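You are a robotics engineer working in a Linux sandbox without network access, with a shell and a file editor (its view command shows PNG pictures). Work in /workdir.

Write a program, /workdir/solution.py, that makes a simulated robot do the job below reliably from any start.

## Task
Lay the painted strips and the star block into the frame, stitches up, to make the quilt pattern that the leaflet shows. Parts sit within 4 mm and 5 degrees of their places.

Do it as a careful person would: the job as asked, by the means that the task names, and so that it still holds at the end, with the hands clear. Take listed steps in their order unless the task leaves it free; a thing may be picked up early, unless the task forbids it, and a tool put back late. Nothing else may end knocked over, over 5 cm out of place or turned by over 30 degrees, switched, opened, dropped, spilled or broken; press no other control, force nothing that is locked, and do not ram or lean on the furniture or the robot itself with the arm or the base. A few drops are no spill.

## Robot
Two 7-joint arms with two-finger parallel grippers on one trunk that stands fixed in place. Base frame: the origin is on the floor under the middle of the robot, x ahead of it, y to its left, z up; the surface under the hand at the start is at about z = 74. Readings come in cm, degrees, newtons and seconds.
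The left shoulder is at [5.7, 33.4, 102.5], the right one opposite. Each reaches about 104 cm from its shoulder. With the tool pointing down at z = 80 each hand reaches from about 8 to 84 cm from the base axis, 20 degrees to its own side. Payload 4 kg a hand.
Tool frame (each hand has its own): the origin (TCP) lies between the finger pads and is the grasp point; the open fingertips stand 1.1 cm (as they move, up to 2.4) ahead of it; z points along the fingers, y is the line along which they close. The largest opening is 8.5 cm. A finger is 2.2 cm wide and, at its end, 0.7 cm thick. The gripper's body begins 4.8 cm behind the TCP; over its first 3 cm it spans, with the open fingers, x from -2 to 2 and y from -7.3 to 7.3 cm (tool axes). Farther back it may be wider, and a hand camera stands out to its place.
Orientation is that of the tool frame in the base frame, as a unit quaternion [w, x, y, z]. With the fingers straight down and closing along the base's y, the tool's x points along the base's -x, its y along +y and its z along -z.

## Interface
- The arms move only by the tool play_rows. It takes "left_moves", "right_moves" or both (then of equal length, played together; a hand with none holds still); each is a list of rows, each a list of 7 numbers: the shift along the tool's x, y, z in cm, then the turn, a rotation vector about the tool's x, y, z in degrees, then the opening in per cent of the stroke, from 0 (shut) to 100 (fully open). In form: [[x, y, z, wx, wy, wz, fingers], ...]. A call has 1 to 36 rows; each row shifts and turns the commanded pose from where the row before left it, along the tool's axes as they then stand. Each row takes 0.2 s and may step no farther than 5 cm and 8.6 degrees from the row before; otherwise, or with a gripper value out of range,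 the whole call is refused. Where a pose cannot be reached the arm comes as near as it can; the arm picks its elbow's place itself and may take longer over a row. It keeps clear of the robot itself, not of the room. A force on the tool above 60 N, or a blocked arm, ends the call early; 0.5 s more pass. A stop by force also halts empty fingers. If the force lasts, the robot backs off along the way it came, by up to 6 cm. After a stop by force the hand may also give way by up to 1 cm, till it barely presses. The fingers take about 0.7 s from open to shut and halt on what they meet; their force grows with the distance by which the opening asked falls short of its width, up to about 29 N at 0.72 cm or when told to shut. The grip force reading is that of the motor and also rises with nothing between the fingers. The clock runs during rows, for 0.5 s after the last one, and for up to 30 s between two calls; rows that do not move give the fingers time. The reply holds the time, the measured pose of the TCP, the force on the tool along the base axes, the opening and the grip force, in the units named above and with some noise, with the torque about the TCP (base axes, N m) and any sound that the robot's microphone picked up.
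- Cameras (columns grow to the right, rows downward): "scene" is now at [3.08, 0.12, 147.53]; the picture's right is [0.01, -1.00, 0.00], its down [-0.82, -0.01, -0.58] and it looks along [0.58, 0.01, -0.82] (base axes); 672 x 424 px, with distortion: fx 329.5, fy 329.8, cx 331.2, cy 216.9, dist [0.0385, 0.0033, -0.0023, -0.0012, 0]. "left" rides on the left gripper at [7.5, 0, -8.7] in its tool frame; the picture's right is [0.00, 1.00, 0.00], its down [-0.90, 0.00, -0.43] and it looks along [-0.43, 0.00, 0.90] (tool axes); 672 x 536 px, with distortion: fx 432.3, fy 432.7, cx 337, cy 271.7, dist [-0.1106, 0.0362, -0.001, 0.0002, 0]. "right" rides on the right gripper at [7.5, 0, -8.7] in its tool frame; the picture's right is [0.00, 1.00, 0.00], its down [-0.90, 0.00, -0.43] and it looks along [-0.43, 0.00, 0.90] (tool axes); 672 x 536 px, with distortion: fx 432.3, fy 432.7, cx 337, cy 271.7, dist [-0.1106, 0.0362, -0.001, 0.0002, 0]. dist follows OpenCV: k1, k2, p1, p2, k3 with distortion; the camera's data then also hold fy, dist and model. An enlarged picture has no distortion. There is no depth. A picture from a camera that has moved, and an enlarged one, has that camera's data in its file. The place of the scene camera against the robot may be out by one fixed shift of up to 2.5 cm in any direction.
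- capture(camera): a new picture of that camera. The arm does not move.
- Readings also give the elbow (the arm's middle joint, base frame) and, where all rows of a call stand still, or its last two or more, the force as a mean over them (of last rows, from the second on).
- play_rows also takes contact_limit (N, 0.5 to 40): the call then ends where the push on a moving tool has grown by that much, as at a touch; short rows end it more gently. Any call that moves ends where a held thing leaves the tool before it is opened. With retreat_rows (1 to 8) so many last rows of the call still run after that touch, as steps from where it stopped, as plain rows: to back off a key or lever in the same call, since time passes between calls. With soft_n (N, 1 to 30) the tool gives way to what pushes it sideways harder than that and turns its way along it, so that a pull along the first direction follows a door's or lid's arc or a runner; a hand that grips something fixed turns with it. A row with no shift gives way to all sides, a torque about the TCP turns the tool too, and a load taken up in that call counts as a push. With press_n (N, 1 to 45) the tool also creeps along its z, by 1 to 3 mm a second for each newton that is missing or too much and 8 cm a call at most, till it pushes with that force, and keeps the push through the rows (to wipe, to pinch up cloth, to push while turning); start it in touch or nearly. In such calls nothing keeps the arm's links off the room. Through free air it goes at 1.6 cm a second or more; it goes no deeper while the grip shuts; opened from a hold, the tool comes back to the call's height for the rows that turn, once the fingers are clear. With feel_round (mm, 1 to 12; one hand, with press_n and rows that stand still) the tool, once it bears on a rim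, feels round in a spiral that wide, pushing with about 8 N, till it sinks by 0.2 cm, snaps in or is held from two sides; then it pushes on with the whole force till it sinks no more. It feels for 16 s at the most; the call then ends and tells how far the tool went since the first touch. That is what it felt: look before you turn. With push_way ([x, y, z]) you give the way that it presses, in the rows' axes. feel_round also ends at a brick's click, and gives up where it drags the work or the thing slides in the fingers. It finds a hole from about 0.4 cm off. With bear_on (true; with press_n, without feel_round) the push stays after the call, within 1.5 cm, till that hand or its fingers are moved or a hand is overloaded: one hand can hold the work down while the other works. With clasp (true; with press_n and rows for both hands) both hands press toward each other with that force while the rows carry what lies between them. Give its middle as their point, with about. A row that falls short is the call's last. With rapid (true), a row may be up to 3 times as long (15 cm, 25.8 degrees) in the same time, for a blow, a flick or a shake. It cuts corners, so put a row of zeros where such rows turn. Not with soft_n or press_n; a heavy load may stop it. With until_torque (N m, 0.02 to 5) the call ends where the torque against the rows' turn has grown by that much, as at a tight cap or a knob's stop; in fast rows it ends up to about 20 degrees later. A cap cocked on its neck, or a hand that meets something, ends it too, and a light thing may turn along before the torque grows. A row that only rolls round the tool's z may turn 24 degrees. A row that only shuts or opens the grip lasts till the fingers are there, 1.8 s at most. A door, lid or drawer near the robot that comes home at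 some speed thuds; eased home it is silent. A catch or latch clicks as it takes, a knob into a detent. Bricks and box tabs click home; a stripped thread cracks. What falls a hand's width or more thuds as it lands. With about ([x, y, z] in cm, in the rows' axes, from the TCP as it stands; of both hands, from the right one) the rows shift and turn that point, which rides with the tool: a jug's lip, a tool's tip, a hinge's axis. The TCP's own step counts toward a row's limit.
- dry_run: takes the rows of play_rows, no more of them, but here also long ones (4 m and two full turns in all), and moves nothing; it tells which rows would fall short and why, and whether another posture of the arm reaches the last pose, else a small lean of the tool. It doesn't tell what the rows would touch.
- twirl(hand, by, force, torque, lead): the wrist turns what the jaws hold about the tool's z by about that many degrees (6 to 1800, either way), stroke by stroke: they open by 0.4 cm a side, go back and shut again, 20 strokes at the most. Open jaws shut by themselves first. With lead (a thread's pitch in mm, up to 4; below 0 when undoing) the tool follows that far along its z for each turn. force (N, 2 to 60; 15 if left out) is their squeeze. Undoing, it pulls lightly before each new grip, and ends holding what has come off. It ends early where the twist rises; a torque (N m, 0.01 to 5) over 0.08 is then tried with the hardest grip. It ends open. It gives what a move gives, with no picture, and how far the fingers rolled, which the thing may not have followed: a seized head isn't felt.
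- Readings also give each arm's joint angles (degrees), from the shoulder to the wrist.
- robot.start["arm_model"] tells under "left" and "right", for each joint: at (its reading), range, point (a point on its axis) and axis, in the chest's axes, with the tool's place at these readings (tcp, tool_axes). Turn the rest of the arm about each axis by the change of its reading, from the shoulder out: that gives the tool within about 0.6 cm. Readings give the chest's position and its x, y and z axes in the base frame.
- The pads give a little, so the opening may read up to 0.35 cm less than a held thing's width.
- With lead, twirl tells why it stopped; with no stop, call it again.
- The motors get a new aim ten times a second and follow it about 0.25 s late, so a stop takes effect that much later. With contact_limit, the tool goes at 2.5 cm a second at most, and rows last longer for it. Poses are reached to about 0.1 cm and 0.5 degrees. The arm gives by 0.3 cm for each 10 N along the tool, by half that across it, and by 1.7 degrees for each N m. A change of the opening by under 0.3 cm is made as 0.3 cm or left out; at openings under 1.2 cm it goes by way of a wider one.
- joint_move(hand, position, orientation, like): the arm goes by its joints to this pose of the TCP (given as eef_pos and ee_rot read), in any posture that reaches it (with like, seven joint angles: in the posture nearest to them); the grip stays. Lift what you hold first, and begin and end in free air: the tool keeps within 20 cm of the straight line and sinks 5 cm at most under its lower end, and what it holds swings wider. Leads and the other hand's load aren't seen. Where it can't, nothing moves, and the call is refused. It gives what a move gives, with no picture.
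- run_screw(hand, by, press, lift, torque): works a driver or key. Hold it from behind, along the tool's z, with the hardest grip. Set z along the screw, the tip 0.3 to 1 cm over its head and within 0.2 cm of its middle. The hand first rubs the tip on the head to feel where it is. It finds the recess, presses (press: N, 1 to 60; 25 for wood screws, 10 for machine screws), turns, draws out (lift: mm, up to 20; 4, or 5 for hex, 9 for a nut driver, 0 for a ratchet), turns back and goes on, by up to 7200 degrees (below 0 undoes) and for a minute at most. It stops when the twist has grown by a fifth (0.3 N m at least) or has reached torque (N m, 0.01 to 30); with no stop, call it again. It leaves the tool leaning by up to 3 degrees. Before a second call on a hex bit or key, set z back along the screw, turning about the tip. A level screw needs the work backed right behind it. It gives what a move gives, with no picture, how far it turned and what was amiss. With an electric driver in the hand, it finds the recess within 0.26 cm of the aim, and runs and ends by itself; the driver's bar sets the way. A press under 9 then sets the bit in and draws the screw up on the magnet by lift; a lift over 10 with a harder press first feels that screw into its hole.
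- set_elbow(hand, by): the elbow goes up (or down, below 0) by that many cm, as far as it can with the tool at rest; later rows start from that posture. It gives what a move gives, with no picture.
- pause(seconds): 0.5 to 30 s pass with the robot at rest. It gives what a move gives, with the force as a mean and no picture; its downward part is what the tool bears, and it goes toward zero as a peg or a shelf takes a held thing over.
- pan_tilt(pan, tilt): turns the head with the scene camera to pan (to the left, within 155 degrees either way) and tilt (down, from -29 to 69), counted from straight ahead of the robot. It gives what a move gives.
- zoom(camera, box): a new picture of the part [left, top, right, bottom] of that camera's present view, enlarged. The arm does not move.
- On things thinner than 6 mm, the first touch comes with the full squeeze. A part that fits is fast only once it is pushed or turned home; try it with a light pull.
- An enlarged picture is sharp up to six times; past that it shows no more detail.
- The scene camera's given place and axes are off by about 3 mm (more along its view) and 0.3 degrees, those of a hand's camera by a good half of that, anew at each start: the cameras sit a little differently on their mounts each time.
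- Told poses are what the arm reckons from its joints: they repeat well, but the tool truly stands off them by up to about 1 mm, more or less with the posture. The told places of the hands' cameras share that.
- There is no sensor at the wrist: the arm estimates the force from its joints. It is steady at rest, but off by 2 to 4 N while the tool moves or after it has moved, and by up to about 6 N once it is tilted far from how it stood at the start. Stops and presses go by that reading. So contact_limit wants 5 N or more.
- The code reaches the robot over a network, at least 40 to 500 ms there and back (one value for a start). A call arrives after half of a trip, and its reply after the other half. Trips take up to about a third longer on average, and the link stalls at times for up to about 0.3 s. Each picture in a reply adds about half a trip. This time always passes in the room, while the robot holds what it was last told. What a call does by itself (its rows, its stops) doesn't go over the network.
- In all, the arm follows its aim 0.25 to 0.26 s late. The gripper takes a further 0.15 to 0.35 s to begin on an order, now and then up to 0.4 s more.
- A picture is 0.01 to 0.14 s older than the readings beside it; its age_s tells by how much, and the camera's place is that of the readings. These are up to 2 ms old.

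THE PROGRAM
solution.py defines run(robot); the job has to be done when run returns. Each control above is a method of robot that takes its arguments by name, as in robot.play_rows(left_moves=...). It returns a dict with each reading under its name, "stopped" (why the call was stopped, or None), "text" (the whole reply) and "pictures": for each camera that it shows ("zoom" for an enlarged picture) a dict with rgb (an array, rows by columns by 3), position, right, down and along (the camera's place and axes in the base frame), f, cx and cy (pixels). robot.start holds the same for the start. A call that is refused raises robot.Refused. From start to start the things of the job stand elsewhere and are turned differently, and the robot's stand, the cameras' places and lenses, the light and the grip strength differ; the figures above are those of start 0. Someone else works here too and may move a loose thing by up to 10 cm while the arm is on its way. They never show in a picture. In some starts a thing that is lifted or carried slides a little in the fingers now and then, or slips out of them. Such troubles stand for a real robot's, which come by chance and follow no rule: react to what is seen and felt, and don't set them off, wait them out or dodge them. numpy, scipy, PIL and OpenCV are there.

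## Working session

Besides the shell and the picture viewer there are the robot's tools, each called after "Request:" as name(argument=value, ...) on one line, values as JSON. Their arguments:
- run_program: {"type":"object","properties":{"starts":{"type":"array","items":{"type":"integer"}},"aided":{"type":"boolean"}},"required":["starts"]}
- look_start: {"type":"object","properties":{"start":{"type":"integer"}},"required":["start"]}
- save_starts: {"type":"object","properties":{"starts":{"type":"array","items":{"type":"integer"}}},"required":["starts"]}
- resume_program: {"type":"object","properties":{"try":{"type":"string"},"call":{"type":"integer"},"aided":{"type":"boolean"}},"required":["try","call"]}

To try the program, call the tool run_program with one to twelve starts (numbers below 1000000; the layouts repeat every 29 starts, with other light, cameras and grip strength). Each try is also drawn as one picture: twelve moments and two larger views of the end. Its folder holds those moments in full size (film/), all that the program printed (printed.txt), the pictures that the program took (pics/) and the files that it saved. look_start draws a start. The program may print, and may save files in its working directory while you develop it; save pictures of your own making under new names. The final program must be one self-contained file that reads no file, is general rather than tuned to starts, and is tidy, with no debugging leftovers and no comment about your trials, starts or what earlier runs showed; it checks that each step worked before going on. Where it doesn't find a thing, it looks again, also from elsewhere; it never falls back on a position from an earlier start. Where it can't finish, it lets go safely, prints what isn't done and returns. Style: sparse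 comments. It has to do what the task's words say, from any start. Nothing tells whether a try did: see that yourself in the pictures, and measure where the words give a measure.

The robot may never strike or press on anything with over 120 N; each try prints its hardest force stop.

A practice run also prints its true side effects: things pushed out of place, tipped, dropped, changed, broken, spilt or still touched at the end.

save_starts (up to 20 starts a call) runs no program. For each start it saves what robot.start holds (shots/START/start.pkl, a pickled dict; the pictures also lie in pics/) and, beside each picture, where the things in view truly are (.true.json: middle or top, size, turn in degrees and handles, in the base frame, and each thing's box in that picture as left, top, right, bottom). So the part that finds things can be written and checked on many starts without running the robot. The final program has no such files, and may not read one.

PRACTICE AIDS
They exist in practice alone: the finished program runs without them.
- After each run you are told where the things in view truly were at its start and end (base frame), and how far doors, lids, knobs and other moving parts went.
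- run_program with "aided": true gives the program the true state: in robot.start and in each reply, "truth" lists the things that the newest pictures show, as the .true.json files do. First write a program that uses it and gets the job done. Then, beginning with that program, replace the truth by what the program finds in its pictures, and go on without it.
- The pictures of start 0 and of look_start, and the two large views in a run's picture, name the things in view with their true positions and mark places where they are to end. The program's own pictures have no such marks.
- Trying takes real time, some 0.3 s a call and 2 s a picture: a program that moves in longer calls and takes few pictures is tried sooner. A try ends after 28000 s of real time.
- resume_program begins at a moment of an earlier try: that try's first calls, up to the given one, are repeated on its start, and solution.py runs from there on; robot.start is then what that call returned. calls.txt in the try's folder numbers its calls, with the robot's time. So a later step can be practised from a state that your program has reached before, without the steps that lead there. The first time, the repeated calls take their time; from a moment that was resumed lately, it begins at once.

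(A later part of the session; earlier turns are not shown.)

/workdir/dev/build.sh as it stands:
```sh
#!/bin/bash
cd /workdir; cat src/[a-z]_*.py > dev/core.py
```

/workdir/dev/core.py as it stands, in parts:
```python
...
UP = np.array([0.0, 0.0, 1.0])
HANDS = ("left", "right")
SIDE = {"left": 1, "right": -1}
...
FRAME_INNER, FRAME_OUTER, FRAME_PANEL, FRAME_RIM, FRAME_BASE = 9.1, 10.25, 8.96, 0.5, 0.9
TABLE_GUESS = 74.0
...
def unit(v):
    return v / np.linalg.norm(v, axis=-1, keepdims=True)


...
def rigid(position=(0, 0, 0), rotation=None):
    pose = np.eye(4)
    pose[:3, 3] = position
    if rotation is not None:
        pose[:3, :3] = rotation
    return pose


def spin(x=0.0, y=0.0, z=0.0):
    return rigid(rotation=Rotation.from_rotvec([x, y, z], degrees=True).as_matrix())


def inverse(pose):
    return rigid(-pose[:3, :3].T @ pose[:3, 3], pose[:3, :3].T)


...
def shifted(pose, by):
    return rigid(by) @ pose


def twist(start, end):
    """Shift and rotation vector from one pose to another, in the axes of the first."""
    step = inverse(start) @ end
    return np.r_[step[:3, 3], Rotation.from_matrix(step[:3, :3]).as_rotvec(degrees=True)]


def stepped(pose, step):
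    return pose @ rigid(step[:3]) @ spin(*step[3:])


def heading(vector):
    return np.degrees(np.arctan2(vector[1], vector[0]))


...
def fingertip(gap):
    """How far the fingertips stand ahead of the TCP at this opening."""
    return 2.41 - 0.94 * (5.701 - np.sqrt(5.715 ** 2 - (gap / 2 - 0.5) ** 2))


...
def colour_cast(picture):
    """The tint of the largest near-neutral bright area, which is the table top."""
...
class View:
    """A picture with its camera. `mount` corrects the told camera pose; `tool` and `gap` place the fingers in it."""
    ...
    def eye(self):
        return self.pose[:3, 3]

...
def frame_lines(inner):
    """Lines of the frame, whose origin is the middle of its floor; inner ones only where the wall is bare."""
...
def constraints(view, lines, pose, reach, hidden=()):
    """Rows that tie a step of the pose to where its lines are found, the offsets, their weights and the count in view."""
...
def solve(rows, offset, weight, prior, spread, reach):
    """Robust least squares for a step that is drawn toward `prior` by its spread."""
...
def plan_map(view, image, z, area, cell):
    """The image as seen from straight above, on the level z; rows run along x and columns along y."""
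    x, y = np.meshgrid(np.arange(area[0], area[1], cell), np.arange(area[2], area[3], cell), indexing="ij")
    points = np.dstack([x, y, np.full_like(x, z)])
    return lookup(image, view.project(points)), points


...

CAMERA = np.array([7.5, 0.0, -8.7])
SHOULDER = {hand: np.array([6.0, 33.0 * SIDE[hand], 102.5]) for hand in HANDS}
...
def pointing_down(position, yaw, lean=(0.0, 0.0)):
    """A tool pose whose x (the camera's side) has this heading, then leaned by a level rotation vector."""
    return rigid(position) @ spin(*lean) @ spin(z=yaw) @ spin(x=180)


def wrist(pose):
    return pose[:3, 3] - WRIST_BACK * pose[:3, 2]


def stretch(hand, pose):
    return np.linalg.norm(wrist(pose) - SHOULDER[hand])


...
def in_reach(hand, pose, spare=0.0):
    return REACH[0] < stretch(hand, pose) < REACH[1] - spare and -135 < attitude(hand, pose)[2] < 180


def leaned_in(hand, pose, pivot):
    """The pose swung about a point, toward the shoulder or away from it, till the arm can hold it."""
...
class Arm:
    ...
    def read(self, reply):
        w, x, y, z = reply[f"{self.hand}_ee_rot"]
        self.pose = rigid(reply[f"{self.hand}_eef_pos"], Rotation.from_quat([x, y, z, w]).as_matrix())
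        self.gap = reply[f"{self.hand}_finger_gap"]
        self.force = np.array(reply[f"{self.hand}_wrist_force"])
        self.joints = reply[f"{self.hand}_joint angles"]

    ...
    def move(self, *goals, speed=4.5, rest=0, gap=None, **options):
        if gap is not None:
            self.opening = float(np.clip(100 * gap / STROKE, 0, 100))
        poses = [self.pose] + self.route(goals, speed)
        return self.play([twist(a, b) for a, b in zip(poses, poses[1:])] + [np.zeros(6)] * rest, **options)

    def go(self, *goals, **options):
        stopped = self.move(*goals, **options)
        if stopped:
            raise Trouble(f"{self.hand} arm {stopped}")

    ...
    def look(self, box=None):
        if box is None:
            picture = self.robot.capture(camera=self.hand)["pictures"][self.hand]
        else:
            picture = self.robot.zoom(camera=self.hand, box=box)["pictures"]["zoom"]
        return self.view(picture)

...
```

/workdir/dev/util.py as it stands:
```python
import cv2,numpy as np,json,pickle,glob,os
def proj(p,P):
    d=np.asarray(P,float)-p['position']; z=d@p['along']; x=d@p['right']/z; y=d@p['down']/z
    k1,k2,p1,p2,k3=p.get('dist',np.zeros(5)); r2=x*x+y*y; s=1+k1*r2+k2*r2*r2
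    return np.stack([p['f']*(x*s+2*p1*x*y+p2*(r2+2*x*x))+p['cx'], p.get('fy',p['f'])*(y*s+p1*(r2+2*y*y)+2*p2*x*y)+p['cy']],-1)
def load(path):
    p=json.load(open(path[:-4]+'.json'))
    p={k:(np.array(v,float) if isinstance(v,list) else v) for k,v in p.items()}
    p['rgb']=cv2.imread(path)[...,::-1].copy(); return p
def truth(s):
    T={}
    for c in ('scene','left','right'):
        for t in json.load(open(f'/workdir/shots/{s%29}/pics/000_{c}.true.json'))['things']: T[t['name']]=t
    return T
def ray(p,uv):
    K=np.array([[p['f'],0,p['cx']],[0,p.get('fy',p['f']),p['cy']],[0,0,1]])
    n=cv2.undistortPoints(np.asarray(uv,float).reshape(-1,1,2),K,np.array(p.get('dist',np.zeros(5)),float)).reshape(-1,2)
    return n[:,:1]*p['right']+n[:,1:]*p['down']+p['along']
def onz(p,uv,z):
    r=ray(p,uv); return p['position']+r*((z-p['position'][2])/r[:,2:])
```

View /workdir/start0/pics/000_scene.png

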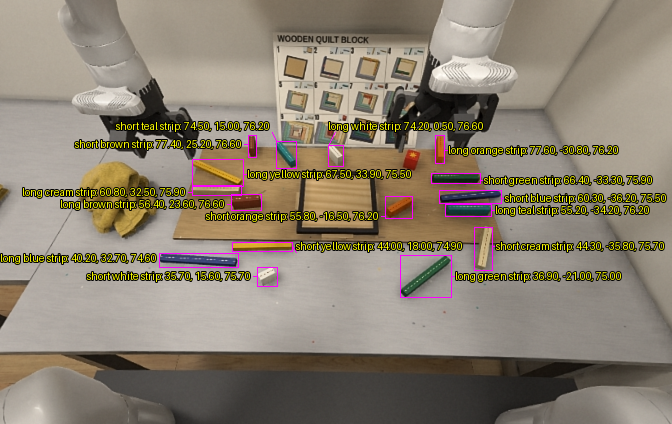

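```bash
cd /workdir; ls runs/*/pics | head -100; cat dev/t_loc.py; cat shots/0/pics/000_scene.true.json | head -c 1500
```

```text
runs/003_start0/pics:
000_left.json
000_left.png
000_right.json
000_right.png
000_scene.json
000_scene.png
002_scene.json
002_scene.png
003_zoom.json
003_zoom.png
004_zoom.json
004_zoom.png
005_zoom.json
005_zoom.png
006_zoom.json
006_zoom.png
007_zoom.json
007_zoom.png
008_zoom.json
008_zoom.png
009_zoom.json
009_zoom.png
013_right.json
013_right.png
014_zoom.json
014_zoom.png

runs/004_start0/pics:
000_left.json
000_left.png
000_right.json
000_right.png
000_scene.json
000_scene.png
006_right.json
006_right.png
007_zoom.json
007_zoom.png
012_right.json
012_right.png
013_zoom.json
013_zoom.png
018_right.json
018_right.png
019_zoom.json
019_zoom.png
024_right.json
024_right.png
025_zoom.json
025_zoom.png
030_right.json
030_right.png
031_zoom.json
031_zoom.png
033_right.json
033_right.png
040_right.json
040_right.png
048_right.json
048_right.png
055_right.json
055_right.png
062_right.json
062_right.png
069_right.json
069_right.png
073_right.json
073_right.png
079_left.json
079_left.png
080_zoom.json
080_zoom.png
085_left.json
085_left.png
086_zoom.json
086_zoom.png
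091_left.json
091_left.png
092_zoom.json
092_zoom.png
097_left.json
097_left.png
098_zoom.json
098_zoom.png
103_left.json
103_left.png
104_zoom.json
104_zoom.png
106_left.json
106_left.png
140_left.json
140_left.png
142_scene.json
142_scene.png

runs/005_start0/pics:
000_left.json
000_left.png
000_right.json
from util import *
import core as C, sys, time
from scipy.spatial.transform import Rotation as Rot
FR=pickle.load(open('frames.pkl','rb')); rng=np.random.default_rng(0)
def tool(d,h):
    q=d[h+'_ee_rot']; return C.rigid(d[h+'_eef_pos'],Rot.from_quat([*q[1:],q[0]]).as_matrix())
def draw(im,v,box,col,k=1):
    c=v.project(box.corners())*k+(k-1)/2
    for i in range(8):
        for b in(1,2,4):
            if not i&b: cv2.line(im,tuple((c[i]*16).astype(int)),tuple((c[i|b]*16).astype(int)),col,1,cv2.LINE_AA,4)
if __name__=='__main__':
  E=[];bad=[];t0=time.time()
  for s in eval(sys.argv[1]):
    d=pickle.load(open(f'../shots/{s}/start.pkl','rb')); T=truth(s); fx,fy=FR[s]
    for h in C.HANDS:
        v=C.View(d['pictures'][h],C.colour_cast(d['pictures'][h]),np.eye(4),tool(d,h),8.5)
        for p in C.log_cabin():
            t=T.get(p.name)
            if t is None: continue
            tp=C.rigid(t['centre'])@C.spin(z=t['yaw']); vis=v.shows(p.at(tp).skin(.7)).mean()
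            if vis<.999: continue
            res=[]
            for sd in C.seeds(p,[v],74.9+p.half[2]*(2 if p.paint in C.PALE else 1),(fx-38,fx+26,fy-52,fy+52),[C.Box((40,46,.1),C.rigid((fx+42,fy,75)))],3):
                on=abs(sd[1,3]-fy)<41.7 and -13<sd[0,3]-fx<21
                res.append(C.identify(p,[v],sd,74.9 if on else 74,rng))
            res.sort(key=lambda r:-r[0])
            if not res: print(s,h,p.name,'NONE'); continue
            sc,pose,mk=res[0]; e=pose[:3,3]-t['centre']; ey=C.wrap(C.heading(pose[:3,0])-t['yaw'],180); tilt=np.degrees(np.arccos(pose[2,2]))
            E.append([*e,ey,sc,res[1][0] if len(res)>1 else 0])
            if np.abs(e).max()>.6 or abs(ey)>4 or abs(tilt-t['tilt'])>7 or sc<.65 or (t['tilt']<45 and not mk):
                print(s,h,p.name,'e',e.round(2),'yaw %.1f tilt %.0f/%d'%(ey,tilt,t['tilt']),np.round([r[0] for r in res],2),mk)
                im=cv2.resize(d['pictures'][h]['rgb'][...,::-1],None,fx=2,fy=2,interpolation=cv2.INTER_CUBIC); draw(im,v,p.at(pose),(255,0,255),2)
                c=v.project(np.array(t['centre']))*2; im=cv2.getRectSubPix(im,(300,300),tuple(c)); cv2.putText(im,f'{s} {p.name}',(3,15),0,.5,(0,255,0)); bad.append(im)
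  E=np.array(E); print(len(E),np.percentile(np.abs(E),[2,50,90,98],0).round(2),time.time()-t0)
  bad=bad[:24]
  while len(bad)%6 or not bad: bad.append(np.zeros((300,300,3),'u1'))
  cv2.imwrite('/tmp/a.png',np.vstack([np.hstack(bad[i:i+6]) for i in range(0,len(bad),6)]))
{"time_s": 0.0, "things": [{"name": "short white strip", "centre": [35.7, 15.6, 75.7], "size": [3.6, 1.8, 3.4], "yaw": -58.0, "tilt": 0, "foot_top_z": [74.0, 77.4], "box": [257, 267, 277, 286]}, {"name": "long white strip", "centre": [74.2, 0.5, 76.6], "size": [5.4, 1.8, 3.4], "yaw": 33.0, "tilt": 0, "foot_top_z": [74.9, 78.3], "box": [328, 145, 343, 166]}, {"name": "short brown strip", "centre": [77.4, 25.2, 76.6], "size": [5.4, 1.8, 3.4], "yaw": 8.0, "tilt": 0, "foot_top_z": [74.9, 78.3], "box": [248, 135, 256, 157]}, {"name": "short orange strip", "centre": [55.8, -16.5, 76.2], "size": [7.2, 1.8, 2.7], "yaw": 124.0, "tilt": 0, "foot_top_z": [74.9, 77.6], "box": [385, 196, 412, 218]}, {"name": "long brown strip", "centre": [56.4, 23.6, 76.6], "size": [7.2, 1.8, 3.4], "yaw": -82.0, "tilt": 0, "foot_top_z": [74.9, 78.3], "box": [231, 194, 261, 210]}, {"name": "long orange strip", "centre": [77.6, -30.8, 76.2], "size": [9.0, 1.8, 2.7], "yaw": 171.0, "tilt": 0, "foot_top_z": [74.9, 77.6], "box": [435, 135, 444, 163]}, {"name": "short teal strip", "centre": [74.5, 15.0, 76.2], "size": [9.0, 1.8, 2.7], "yaw": 34.0, "tilt": 0, "foot_top_z": [74.9, 77.6], "box": [276, 141, 296, 168]}, {"name": "short cream strip", "centre": [44.3, -35.8, 75.7], "size": [10.8, 1.8, 2.0], "yaw": 160.0, "tilt": 7, "foot_top_z": [74.0, 77.4], "box": [474, 227, 492, 270]}, {"name": "long teal strip", "centre": [55.2, -34.2, 76.2], "size": [10.8, 1.8, 2.7], "yaw": -90.0, "tilt": 0, "foot_top_z": [74.9, 7
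```

```bash
cd /workdir; ls runs/005_start0/pics/*.png runs/006_start0/pics/*.png; python3 - <<'E'
import cv2,numpy as np,glob
fs=sorted(glob.glob('runs/006_start0/pics/*.png'))[3:]
ims=[cv2.resize(cv2.imread(f),(448,357)) for f in fs]
while len(ims)%4: ims.append(ims[0]*0)
cv2.imwrite('/tmp/a.png',np.vstack([np.hstack(ims[i:i+4]) for i in range(0,len(ims),4)]))
fs=sorted(glob.glob('runs/003_start0/pics/*zoom.png'))
ims=[cv2.resize(cv2.imread(f),(448,300)) for f in fs]
while len(ims)%4: ims.append(ims[0]*0)
cv2.imwrite('/tmp/b.png',np.vstack([np.hstack(ims[i:i+4]) for i in range(0,len(ims),4)]))
E
```

```text
runs/005_start0/pics/000_left.png
runs/005_start0/pics/000_right.png
runs/005_start0/pics/000_scene.png
runs/005_start0/pics/006_right.png
runs/005_start0/pics/007_zoom.png
runs/005_start0/pics/008_zoom.png
runs/005_start0/pics/009_zoom.png
runs/005_start0/pics/013_right.png
runs/005_start0/pics/014_zoom.png
runs/005_start0/pics/015_zoom.png
runs/005_start0/pics/016_zoom.png
runs/005_start0/pics/019_right.png
runs/005_start0/pics/020_zoom.png
runs/005_start0/pics/021_zoom.png
runs/005_start0/pics/022_zoom.png
runs/005_start0/pics/026_right.png
runs/005_start0/pics/027_zoom.png
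runs/005_start0/pics/028_zoom.png
runs/005_start0/pics/029_zoom.png
runs/005_start0/pics/030_zoom.png
runs/005_start0/pics/033_right.png
runs/005_start0/pics/034_zoom.png
runs/005_start0/pics/038_right.png
runs/005_start0/pics/039_zoom.png
runs/005_start0/pics/043_right.png
runs/005_start0/pics/047_right.png
runs/005_start0/pics/050_right.png
runs/005_start0/pics/055_left.png
runs/005_start0/pics/056_zoom.png
runs/005_start0/pics/057_zoom.png
runs/005_start0/pics/058_zoom.png
runs/005_start0/pics/062_left.png
runs/005_start0/pics/064_left.png
runs/005_start0/pics/066_left.png
runs/005_start0/pics/069_left.png
runs/005_start0/pics/072_left.png
runs/005_start0/pics/073_zoom.png
runs/005_start0/pics/074_scene.png
runs/005_start0/pics/077_left.png
runs/005_start0/pics/078_zoom.png
runs/006_start0/pics/000_left.png
runs/006_start0/pics/000_right.png
runs/006_start0/pics/000_scene.png
runs/006_start0/pics/007_right.png
runs/006_start0/pics/032_right.png
runs/006_start0/pics/038_right.png
runs/006_start0/pics/063_right.png
runs/006_start0/pics/071_scene.png
runs/006_start0/pics/072_right.png
runs/006_start0/pics/081_scene.png
runs/006_start0/pics/082_right.png
runs/006_start0/pics/091_scene.png
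runs/006_start0/pics/092_right.png
```

View /tmp/a.png

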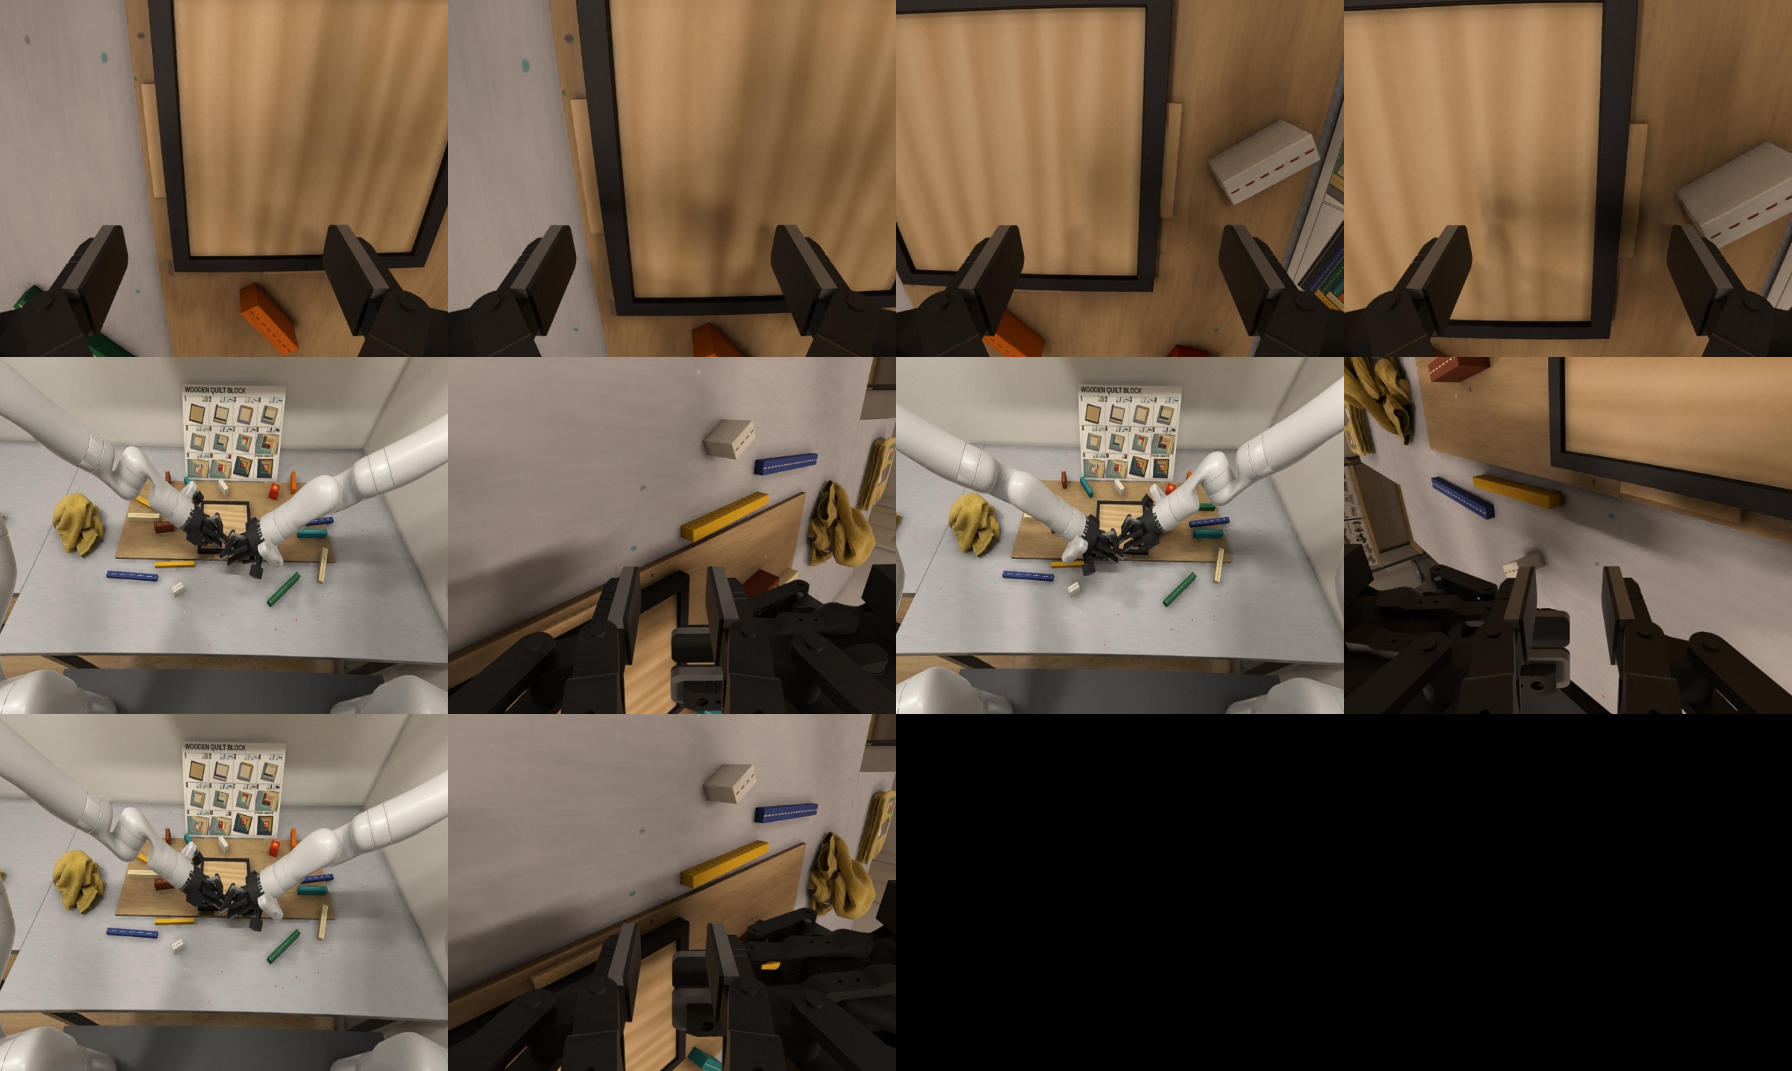

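View /tmp/b.png

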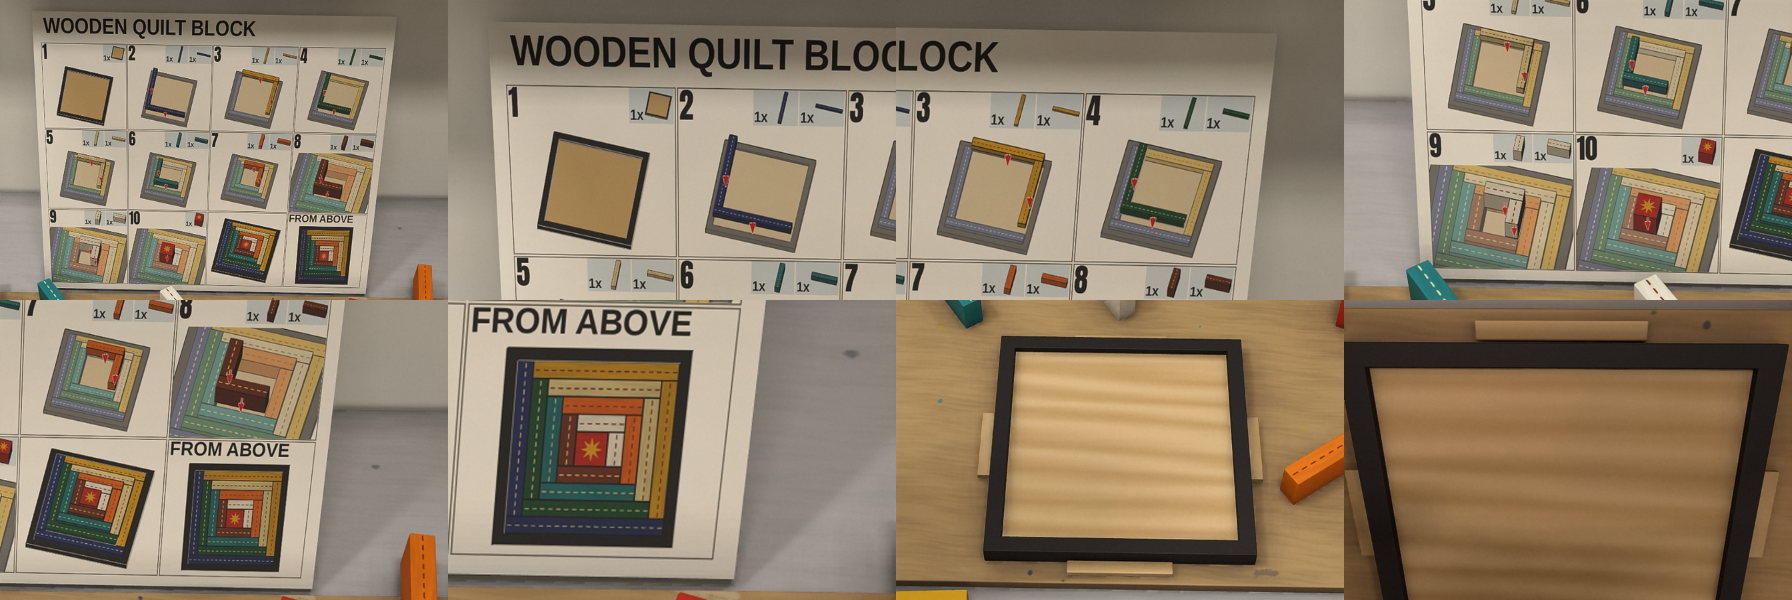

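```bash
cd /workdir; head -40 runs/006_start0/printed.txt | cut -c1-150; head -20 runs/006_start0/calls.txt | cut -c1-200; cat dev/ba.py | head -60; python3 -c "
import pickle;F=pickle.load(open('dev/frames.pkl','rb'));print([(s,round(F[s][0],1),round(F[s][1],1)) for s in range(29)])"; free -g | head -2
```

```text
arr [ 0.03  0.    0.07  0.08 -0.08 -0.  ]
 trim [-0.06 -0.01 -0.09  0.   -0.16 -0.16]
 trim [ 0.01  0.01  0.05  0.   -0.16 -0.16]
 trim [ 0.01  0.01 -0.07  0.    0.32  0.49]
cam-tool [ 0.018 -0.04  -0.001 -0.035  0.127  0.037]
 small [-0.    0.02  0.05  0.08 -0.08 -0.21] [-0.    0.03  0.03 -0.   -0.16 -0.21]
 small [-0.04  0.03 -0.08 -0.08 -0.08  0.09] [ 0.05 -0.07  0.05 -0.08 -0.08  0.09]
 small [-0.06  0.03  0.03 -0.08  0.41 -0.13] [ 0.05 -0.01  0.    0.16 -0.16 -0.05]
 small [-0.05  0.05 -0.08 -0.   -0.16  0.22] [-0.02  0.   -0.02  0.    0.16 -0.19]
 small [ 0.09 -0.05  0.04  0.    0.16  0.  ] [-0.06  0.05  0.03 -0.   -0.32  0.  ]
 small [ 0.03 -0.03  0.    0.    0.16  0.12] [ 0.04 -0.04  0.03  0.    0.16  0.12]
 down [-0.04  0.   -0.04 -0.   -0.32 -0.37] [-0.    0.04 -0.01  0.08  0.24  0.12]
 down [0.01 0.04 0.03 0.   0.16 0.12] [-0.03 -0.07 -0.02 -0.   -0.32  0.12]
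 down [-0.03  0.03  0.07 -0.16  0.   -0.2 ] [ 0.08  0.   -0.04 -0.16  0.   -0.2 ]
 down [-0.01 -0.02  0.    0.32 -0.    0.12] [-0.02  0.04 -0.01 -0.24  0.08  0.12]
cam-tool [ 0.003 -0.032 -0.01  -0.098  0.071  0.096]
arr [-0.02  0.01  0.08  0.41  0.08 -0.16]
 trim [ 0.01 -0.02 -0.02 -0.24  0.08 -0.16]
 trim [ 0.01 -0.01 -0.02 -0.24 -0.4   0.4 ]
 trim [ 0.06  0.    0.06  0.24  0.08 -0.08]
cam-tool [ 0.019 -0.04   0.007  0.035  0.047  0.091]
 small [-0.05  0.08 -0.05 -0.24  0.08 -0.29] [-0.05 -0.01  0.01  0.24  0.08  0.27]
 small [ 0.06  0.01 -0.04  0.24  0.08  0.09] [-0.03  0.    0.04 -0.24  0.08 -0.39]
 small [-0.01 -0.04  0.02 -0.24 -0.4  -0.05] [-0.01 -0.03  0.01  0.24  0.08  0.43]
 small [-0.01  0.03 -0.03  0.24  0.08 -0.35] [-0.01  0.02 -0.02 -0.24  0.08  0.22]
 small [ 0.02  0.01 -0.02 -0.24  0.08 -0.08] [ 0.03  0.02 -0.02  0.24 -0.41 -0.08]
 small [-0.02  0.01  0.06  0.24  0.08  0.04] [-0.01 -0.01 -0.03 -0.24  0.08  0.04]
 down [ 0.01 -0.06  0.05 -0.24  0.08  0.04] [ 0.02  0.03 -0.02  0.24  0.08  0.04]
 down [-0.   -0.01 -0.01  0.24  0.08  0.04] [-0.   -0.02 -0.02 -0.24  0.08  0.04]
 down [ 0.01 -0.02  0.04 -0.24 -0.4  -0.04] [ 0.01  0.07 -0.04  0.24  0.08 -0.04]
 down [-0.02  0.02  0.04  0.24  0.08 -0.04] [-0.01  0.    0.05 -0.24  0.08  0.12]
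cam-tool [ 0.02  -0.037 -0.024 -0.044  0.119 -0.007]
roll -13.410653115189973 164.7311280099193
None None
L [ 0.24 -0.11  0.04  0.08  0.15 -0.06] [-12.6, 45.9, -38.4, 113.1, -48.1, 22.9, 30.4]
None None
R [0.01 0.04 0.02 0.33 0.17 0.19] [-23.9, 54.2, -60.6, 121.7, 14.4, 9.2, 150.2] [ 0.6 -1.2 -0.1]
roll 164.93927847172023 -13.576258934606045
None None
L [ 0.15 -0.03  0.02 -0.08  0.3   0.12] [-24.8, 55.9, -62.4, 120.9, 24.2, 10.4, 141.4]
1 1.9 s play_rows
2 5.5 s play_rows
3 6.5 s play_rows
4 7.5 s play_rows
5 8.5 s play_rows
6 8.6 s capture
7 9.7 s play_rows
8 10.7 s play_rows
9 11.7 s play_rows
10 12.7 s play_rows
11 13.7 s play_rows
12 14.7 s play_rows
13 15.8 s play_rows
14 16.8 s play_rows
15 17.8 s play_rows
16 18.8 s play_rows
17 19.8 s play_rows
18 20.8 s play_rows
19 22.6 s play_rows
20 23.6 s play_rows
from util import *
from scipy.spatial.transform import Rotation as Rot
from scipy.optimize import least_squares
from scipy.ndimage import map_coordinates
import sys
D='../runs/004_start0/pics/'
names={'right':['006_right','012_right','018_right','024_right','030_right','048_right','007_zoom','013_zoom','019_zoom','025_zoom','031_zoom'],'left':['079_left','085_left','091_left','097_left','103_left','106_left','080_zoom','086_zoom','092_zoom','098_zoom','104_zoom']}
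def fix(p,c):
    R=np.stack([p['right'],p['down'],p['along']],1); q=dict(p)
    q['position']=p['position']+R@c[:3]; R2=R@Rot.from_rotvec(c[3:6],degrees=True).as_matrix()
    q['right'],q['down'],q['along']=R2.T; return q
def edges(x,cam):
    cx,cy,yaw,a,b,zf,zt=x[:7]; out=[]
    t=np.linspace(-0.9,0.9,30)
    for k in range(4):
        an=np.radians(yaw+90*k); n=np.array([np.cos(an),np.sin(an),0]); u=np.array([-n[1],n[0],0]); c=np.array([cx,cy,0])
        s=(cam-c)@n
        out.append((c+n*a+np.outer(t*a,u)+[0,0,zf if s<a else zt],u,-n,s<a))
        if s<b: out.append((c+n*b+np.outer(t*b,u)+[0,0,zt],u,n,2))
        else: out.append((c+n*b+np.outer(t*b,u)+[0,0,zt],u,n,3))
    return out
for h in names:
  for sub in (slice(0,6),slice(6,None)):
    pics=[load(D+n+'.png') for n in names[h][sub]]
    x=np.array([58.1,-0.4,0,9.15,10.3,75.85,76.4,0,0,0,0,0,0.])
    for rng in (14,6,3,3):
        obs=[]
        for p in pics:
            q=fix(p,x[7:]); g=cv2.GaussianBlur(p['rgb'][...,0].astype('f4'),(0,0),0.6); o=[]
            for P,u,n,kind in edges(x,p['position']):
                a=proj(q,P); tt=proj(q,P+u*.01)-a; nn=np.stack([-tt[:,1],tt[:,0]],1); nn/=np.linalg.norm(nn,axis=1)[:,None]
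                nn*=np.sign(((proj(q,P+n*.01)-a)*nn).sum(1))[:,None]
                s=np.arange(-rng-2,rng+2.01,.25); S=a[:,None]+nn[:,None]*s[None,:,None]
                v=map_coordinates(g,[S[...,1],S[...,0]],order=1,cval=np.nan); d=v[:,4:]-v[:,:-4]; ok=np.isfinite(d).all(1)&(kind!=3)
                d=np.nan_to_num(d); i=d[:,6:-6].argmax(1)+6; w=np.clip(d[np.arange(len(i))[:,None],i[:,None]+np.arange(-6,7)]-3,0,None)
                off=s[i+2]+(w*np.arange(-6,7)*.25).sum(1)/(w.sum(1)+1e-6); ok&=(d.max(1)>20)
                o.append((a+nn*off[:,None],nn,ok))
            obs.append(o)
        def res(x):
            r=[]
            for p,o in zip(pics,obs):
                q=fix(p,x[7:])
                for (P,u,n,k),(m,nn,ok) in zip(edges(x,p['position']),o): r.append((((proj(q,P)-m)*nn).sum(1))[ok])
            return np.concatenate(r+[x[7:]*5])
        x=least_squares(res,x,loss='soft_l1',f_scale=.5).x
    r=res(x); print(h,x[:7].round(3),x[7:].round(3),len(r),np.median(abs(r)).round(2))
[(0, np.float64(57.8), np.float64(-0.4)), (1, np.float64(57.6), np.float64(4.8)), (2, np.float64(62.6), np.float64(4.2)), (3, np.float64(57.6), np.float64(4.4)), (4, np.float64(57.4), np.float64(4.4)), (5, np.float64(62.8), np.float64(-0.4)), (6, np.float64(62.8), np.float64(-10.6)), (7, np.float64(57.4), np.float64(-5.8)), (8, np.float64(62.4), np.float64(-0.8)), (9, np.float64(62.8), np.float64(4.6)), (10, np.float64(62.6), np.float64(4.2)), (11, np.float64(63.0), np.float64(9.4)), (12, np.float64(62.6), np.float64(-0.4)), (13, np.float64(62.6), np.float64(5.2)), (14, np.float64(62.6), np.float64(-0.8)), (15, np.float64(57.8), np.float64(-5.4)), (16, np.float64(57.8), np.float64(-0.6)), (17, np.float64(57.8), np.float64(4.4)), (18, np.float64(68.0), np.float64(-0.8)), (19, np.float64(58.0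), np.float64(4.4)), (20, np.float64(62.8), np.float64(-0.8)), (21, np.float64(57.8), np.float64(-5.6)), (22, np.float64(57.8), np.float64(5.0)), (23, np.float64(57.8), np.float64(-5.6)), (24, np.float64(62.6), np.float64(-5.8)), (25, np.float64(57.6), np.float64(4.2)), (26, np.float64(58.2), np.float64(9.8)), (27, np.float64(57.6), np.float64(-0.8)), (28, np.float64(62.6), np.float64(-0.8))]
               total        used        free      shared  buff/cache   available
Mem:               3           0           3           0           0           3
```

```bash
cd /workdir; cat > src/e_bench.py <<'E'


def find_frame(view, z, area):
    """Where the view shows a dark square ring round a light floor, or None."""
    cell = 0.3
    layers, points = plan_map(view, np.dstack([(view.tint[..., 2] < -0.8) * view.free, view.free]), z + FRAME_RIM, area, cell)
    x, y = np.mgrid[-52:53, -52:53] * cell
    found = []
    for yaw in range(-45, 45, 3):
        c, s = np.cos(np.radians(yaw)), np.sin(np.radians(yaw))
        out = np.maximum(np.abs(x * c + y * s), np.abs(y * c - x * s))
        ring, inside = (out > FRAME_INNER) & (out < FRAME_OUTER), (out > FRAME_INNER - 3) & (out < FRAME_INNER - 1)
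        score = cv2.filter2D(layers[..., 0], -1, (ring / ring.sum() - inside / inside.sum()).astype(np.float32))
        spot = np.unravel_index(score.argmax(), score.shape)
        found.append((score[spot], rigid(points[spot] - UP * FRAME_RIM) @ spin(z=yaw)))
    score, pose = max(found, key=lambda result: result[0])
    return pose if score > 0.4 else None


def calibrate(views, frame, floor):
    """Fits the frame and the camera's mount to views from several sides, given the level of the frame's floor."""
    mount, lines = np.eye(4), frame_lines(inner=True)
    for reach in (0.8, 0.5, 0.3, 0.15, 0.08, 0.08):
        blocks = []
        for view in views:
            rows, offset, weight, _ = constraints(view, lines, frame, reach)
            camera = inverse(frame) @ view.pose
            moved = np.array([twist(np.eye(4), stepped(camera, step) @ inverse(camera)) for step in np.eye(6) * 0.01]).T / 0.01
            blocks.append(np.c_[rows, -rows @ moved, offset, 0.25 * weight])
        block = np.vstack(blocks)
        level = rigid((*frame[:2, 3], floor)) @ spin(z=heading(frame[:3, 0]))
        step = solve(block[:, :12], block[:, 12], block[:, 13], np.r_[twist(frame, level), twist(mount, np.eye(4))],
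                     (2, 2, 0.005, 0.02, 0.02, 5, 0.2, 0.2, 0.2, 0.1, 0.1, 0.1), reach)
        frame, mount = stepped(frame, step[:6]), stepped(mount, step[6:])
        for view in views:
            view.pose = view.told @ mount
    return frame, mount
E
python3 - <<'E'
import re
p='/workdir/src/d_arm.py'
s=open(p).read()
s=s.replace('''def wrist(pose):''','''def looking(eye, target, yaw):
    """The tool pose that puts the hand camera at the eye, facing the target, with the top of its picture toward yaw."""
    along = unit(target - eye)
    right = unit(np.cross(along, spin(z=yaw)[:3, 0]))
    return rigid(eye, np.stack([right, np.cross(along, right), along], 1)) @ inverse(CAMERA)


def wrist(pose):''')
s=s.replace('CAMERA = np.array([7.5, 0.0, -8.7])','CAMERA = rigid((7.5, 0.0, -8.7)) @ spin(y=-25.5) @ spin(z=90)')
open(p,'w').write(s)
E
cat > dev/x_probe.py <<'E'

import pickle
def run(robot):
    A={h:Arm(robot,h) for h in HANDS}
    log=[]
    oldview=Arm.view
    def view(self,picture):
        v=oldview(self,picture); log.append((tag,self.hand,picture,self.pose.copy(),self.gap)); return v
    Arm.view=view
    park=lambda a:a.go(pointing_down([36,SIDE[a.hand]*45,104],SIDE[a.hand]*20),gap=8.5)
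    for a in A.values(): park(a)
    pic=robot.capture(camera='scene')['pictures']['scene']
    sv=View(pic,colour_cast(pic),np.eye(4))
    frame=find_frame(sv,TABLE_GUESS+1.8,(25,95,-45,45)); print(frame[:3,3],heading(frame[:3,0]))
    out={'scene':pic}
    for h,a in A.items():
        tag='cal'; views=[]
        c=frame[:3,3]
        out_=heading(c-SHOULDER[h])
        for k,roll in enumerate((0,90,170,-90)):
            a.go(leaned_in(h,pointing_down(c+UP*17,out_-SIDE[h]*roll),c),rest=1); views.append(a.look())
            if k==0:
                frame=find_frame(views[0],c[2],(c[0]-20,c[0]+20,c[1]-20,c[1]+20)); c=frame[:3,3]
        spot=c+unit((SHOULDER[h]-c)*(1,1,0))*5
        a.go(pointing_down(spot+UP*5,out_+SIDE[h]*90),gap=2.0,rest=2)
        st=a.move(shifted(a.pose,-UP*5),speed=.2,contact_limit=6); floor=a.pose[2,3]-fingertip(a.gap)
        print(st,floor,a.force,a.gap)
        a.go(shifted(a.pose,UP*12),gap=8.5)
        frame,a.mount=calibrate(views,frame,floor); print(h,frame[:3,3].round(2),round(heading(frame[:3,0]),2),twist(np.eye(4),a.mount).round(2))
        out[h]=(frame,a.mount,a.cast)
        tag='sur'; c=frame[:3,3]
        for dx,dy in ((6,14),(6,40),(-9,40),(-9,14),(-24,14),(-24,40)):
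            t=c+(dx,SIDE[h]*dy,0)
            g=looking(t+UP*37,t,0)
            if not in_reach(h,g,1): print('reach',dx,dy,stretch(h,g)); g=leaned_in(h,g,t)
            a.go(g,rest=1); a.look(); print(twist(g,a.pose).round(1))
        park(a)
    out['log']=log
    pickle.dump(out,open('survey.pkl','wb'))
E
cat > dev/mk.sh <<'E'
#!/bin/bash
cd /workdir; dev/build.sh; cat dev/core.py $1 > solution.py; python3 -m pyflakes solution.py 2>/dev/null | head; python3 -c "import ast;ast.parse(open('solution.py').read())"
E
chmod +x dev/mk.sh; dev/mk.sh dev/x_probe.py; cd dev; python3 -c "
import core as C,pickle,numpy as np
print(C.CAMERA.round(2))
F=pickle.load(open('frames.pkl','rb'))
for s in range(0,29,3):
    p=pickle.load(open(f'../shots/{s}/start.pkl','rb'))['pictures']['scene']; v=C.View(p,C.colour_cast(p),np.eye(4)); f=C.find_frame(v,75.8,(25,95,-45,45)); print(s,None if f is None else (f[:2,3].round(1),round(C.heading(f[:3,0]))),np.round(F[s],1))
"
```

```text
[[ 0.   -0.9  -0.43  7.5 ]
 [ 1.    0.    0.    0.  ]
 [ 0.   -0.43  0.9  -8.7 ]
 [ 0.    0.    0.    1.  ]]
0 (array([59.2, -0.9]), 0) [57.8 -0.4]
3 (array([58.6,  3.6]), 0) [57.6  4.4]
6 (array([64. , -9.6]), 0) [ 62.8 -10.6]
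9 (array([63.1,  5.7]), 0) [62.8  4.6]
12 (array([64.6, -0. ]), 0) [62.6 -0.4]
15 (array([58.9, -5.4]), 0) [57.8 -5.4]
18 (array([69.4, -0.3]), 0) [68.  -0.8]
21 (array([58.9, -5.7]), 0) [57.8 -5.6]
24 (array([64.3, -4.8]), 0) [62.6 -5.8]
27 (array([59.2, -1.2]), 0) [57.6 -0.8]
```

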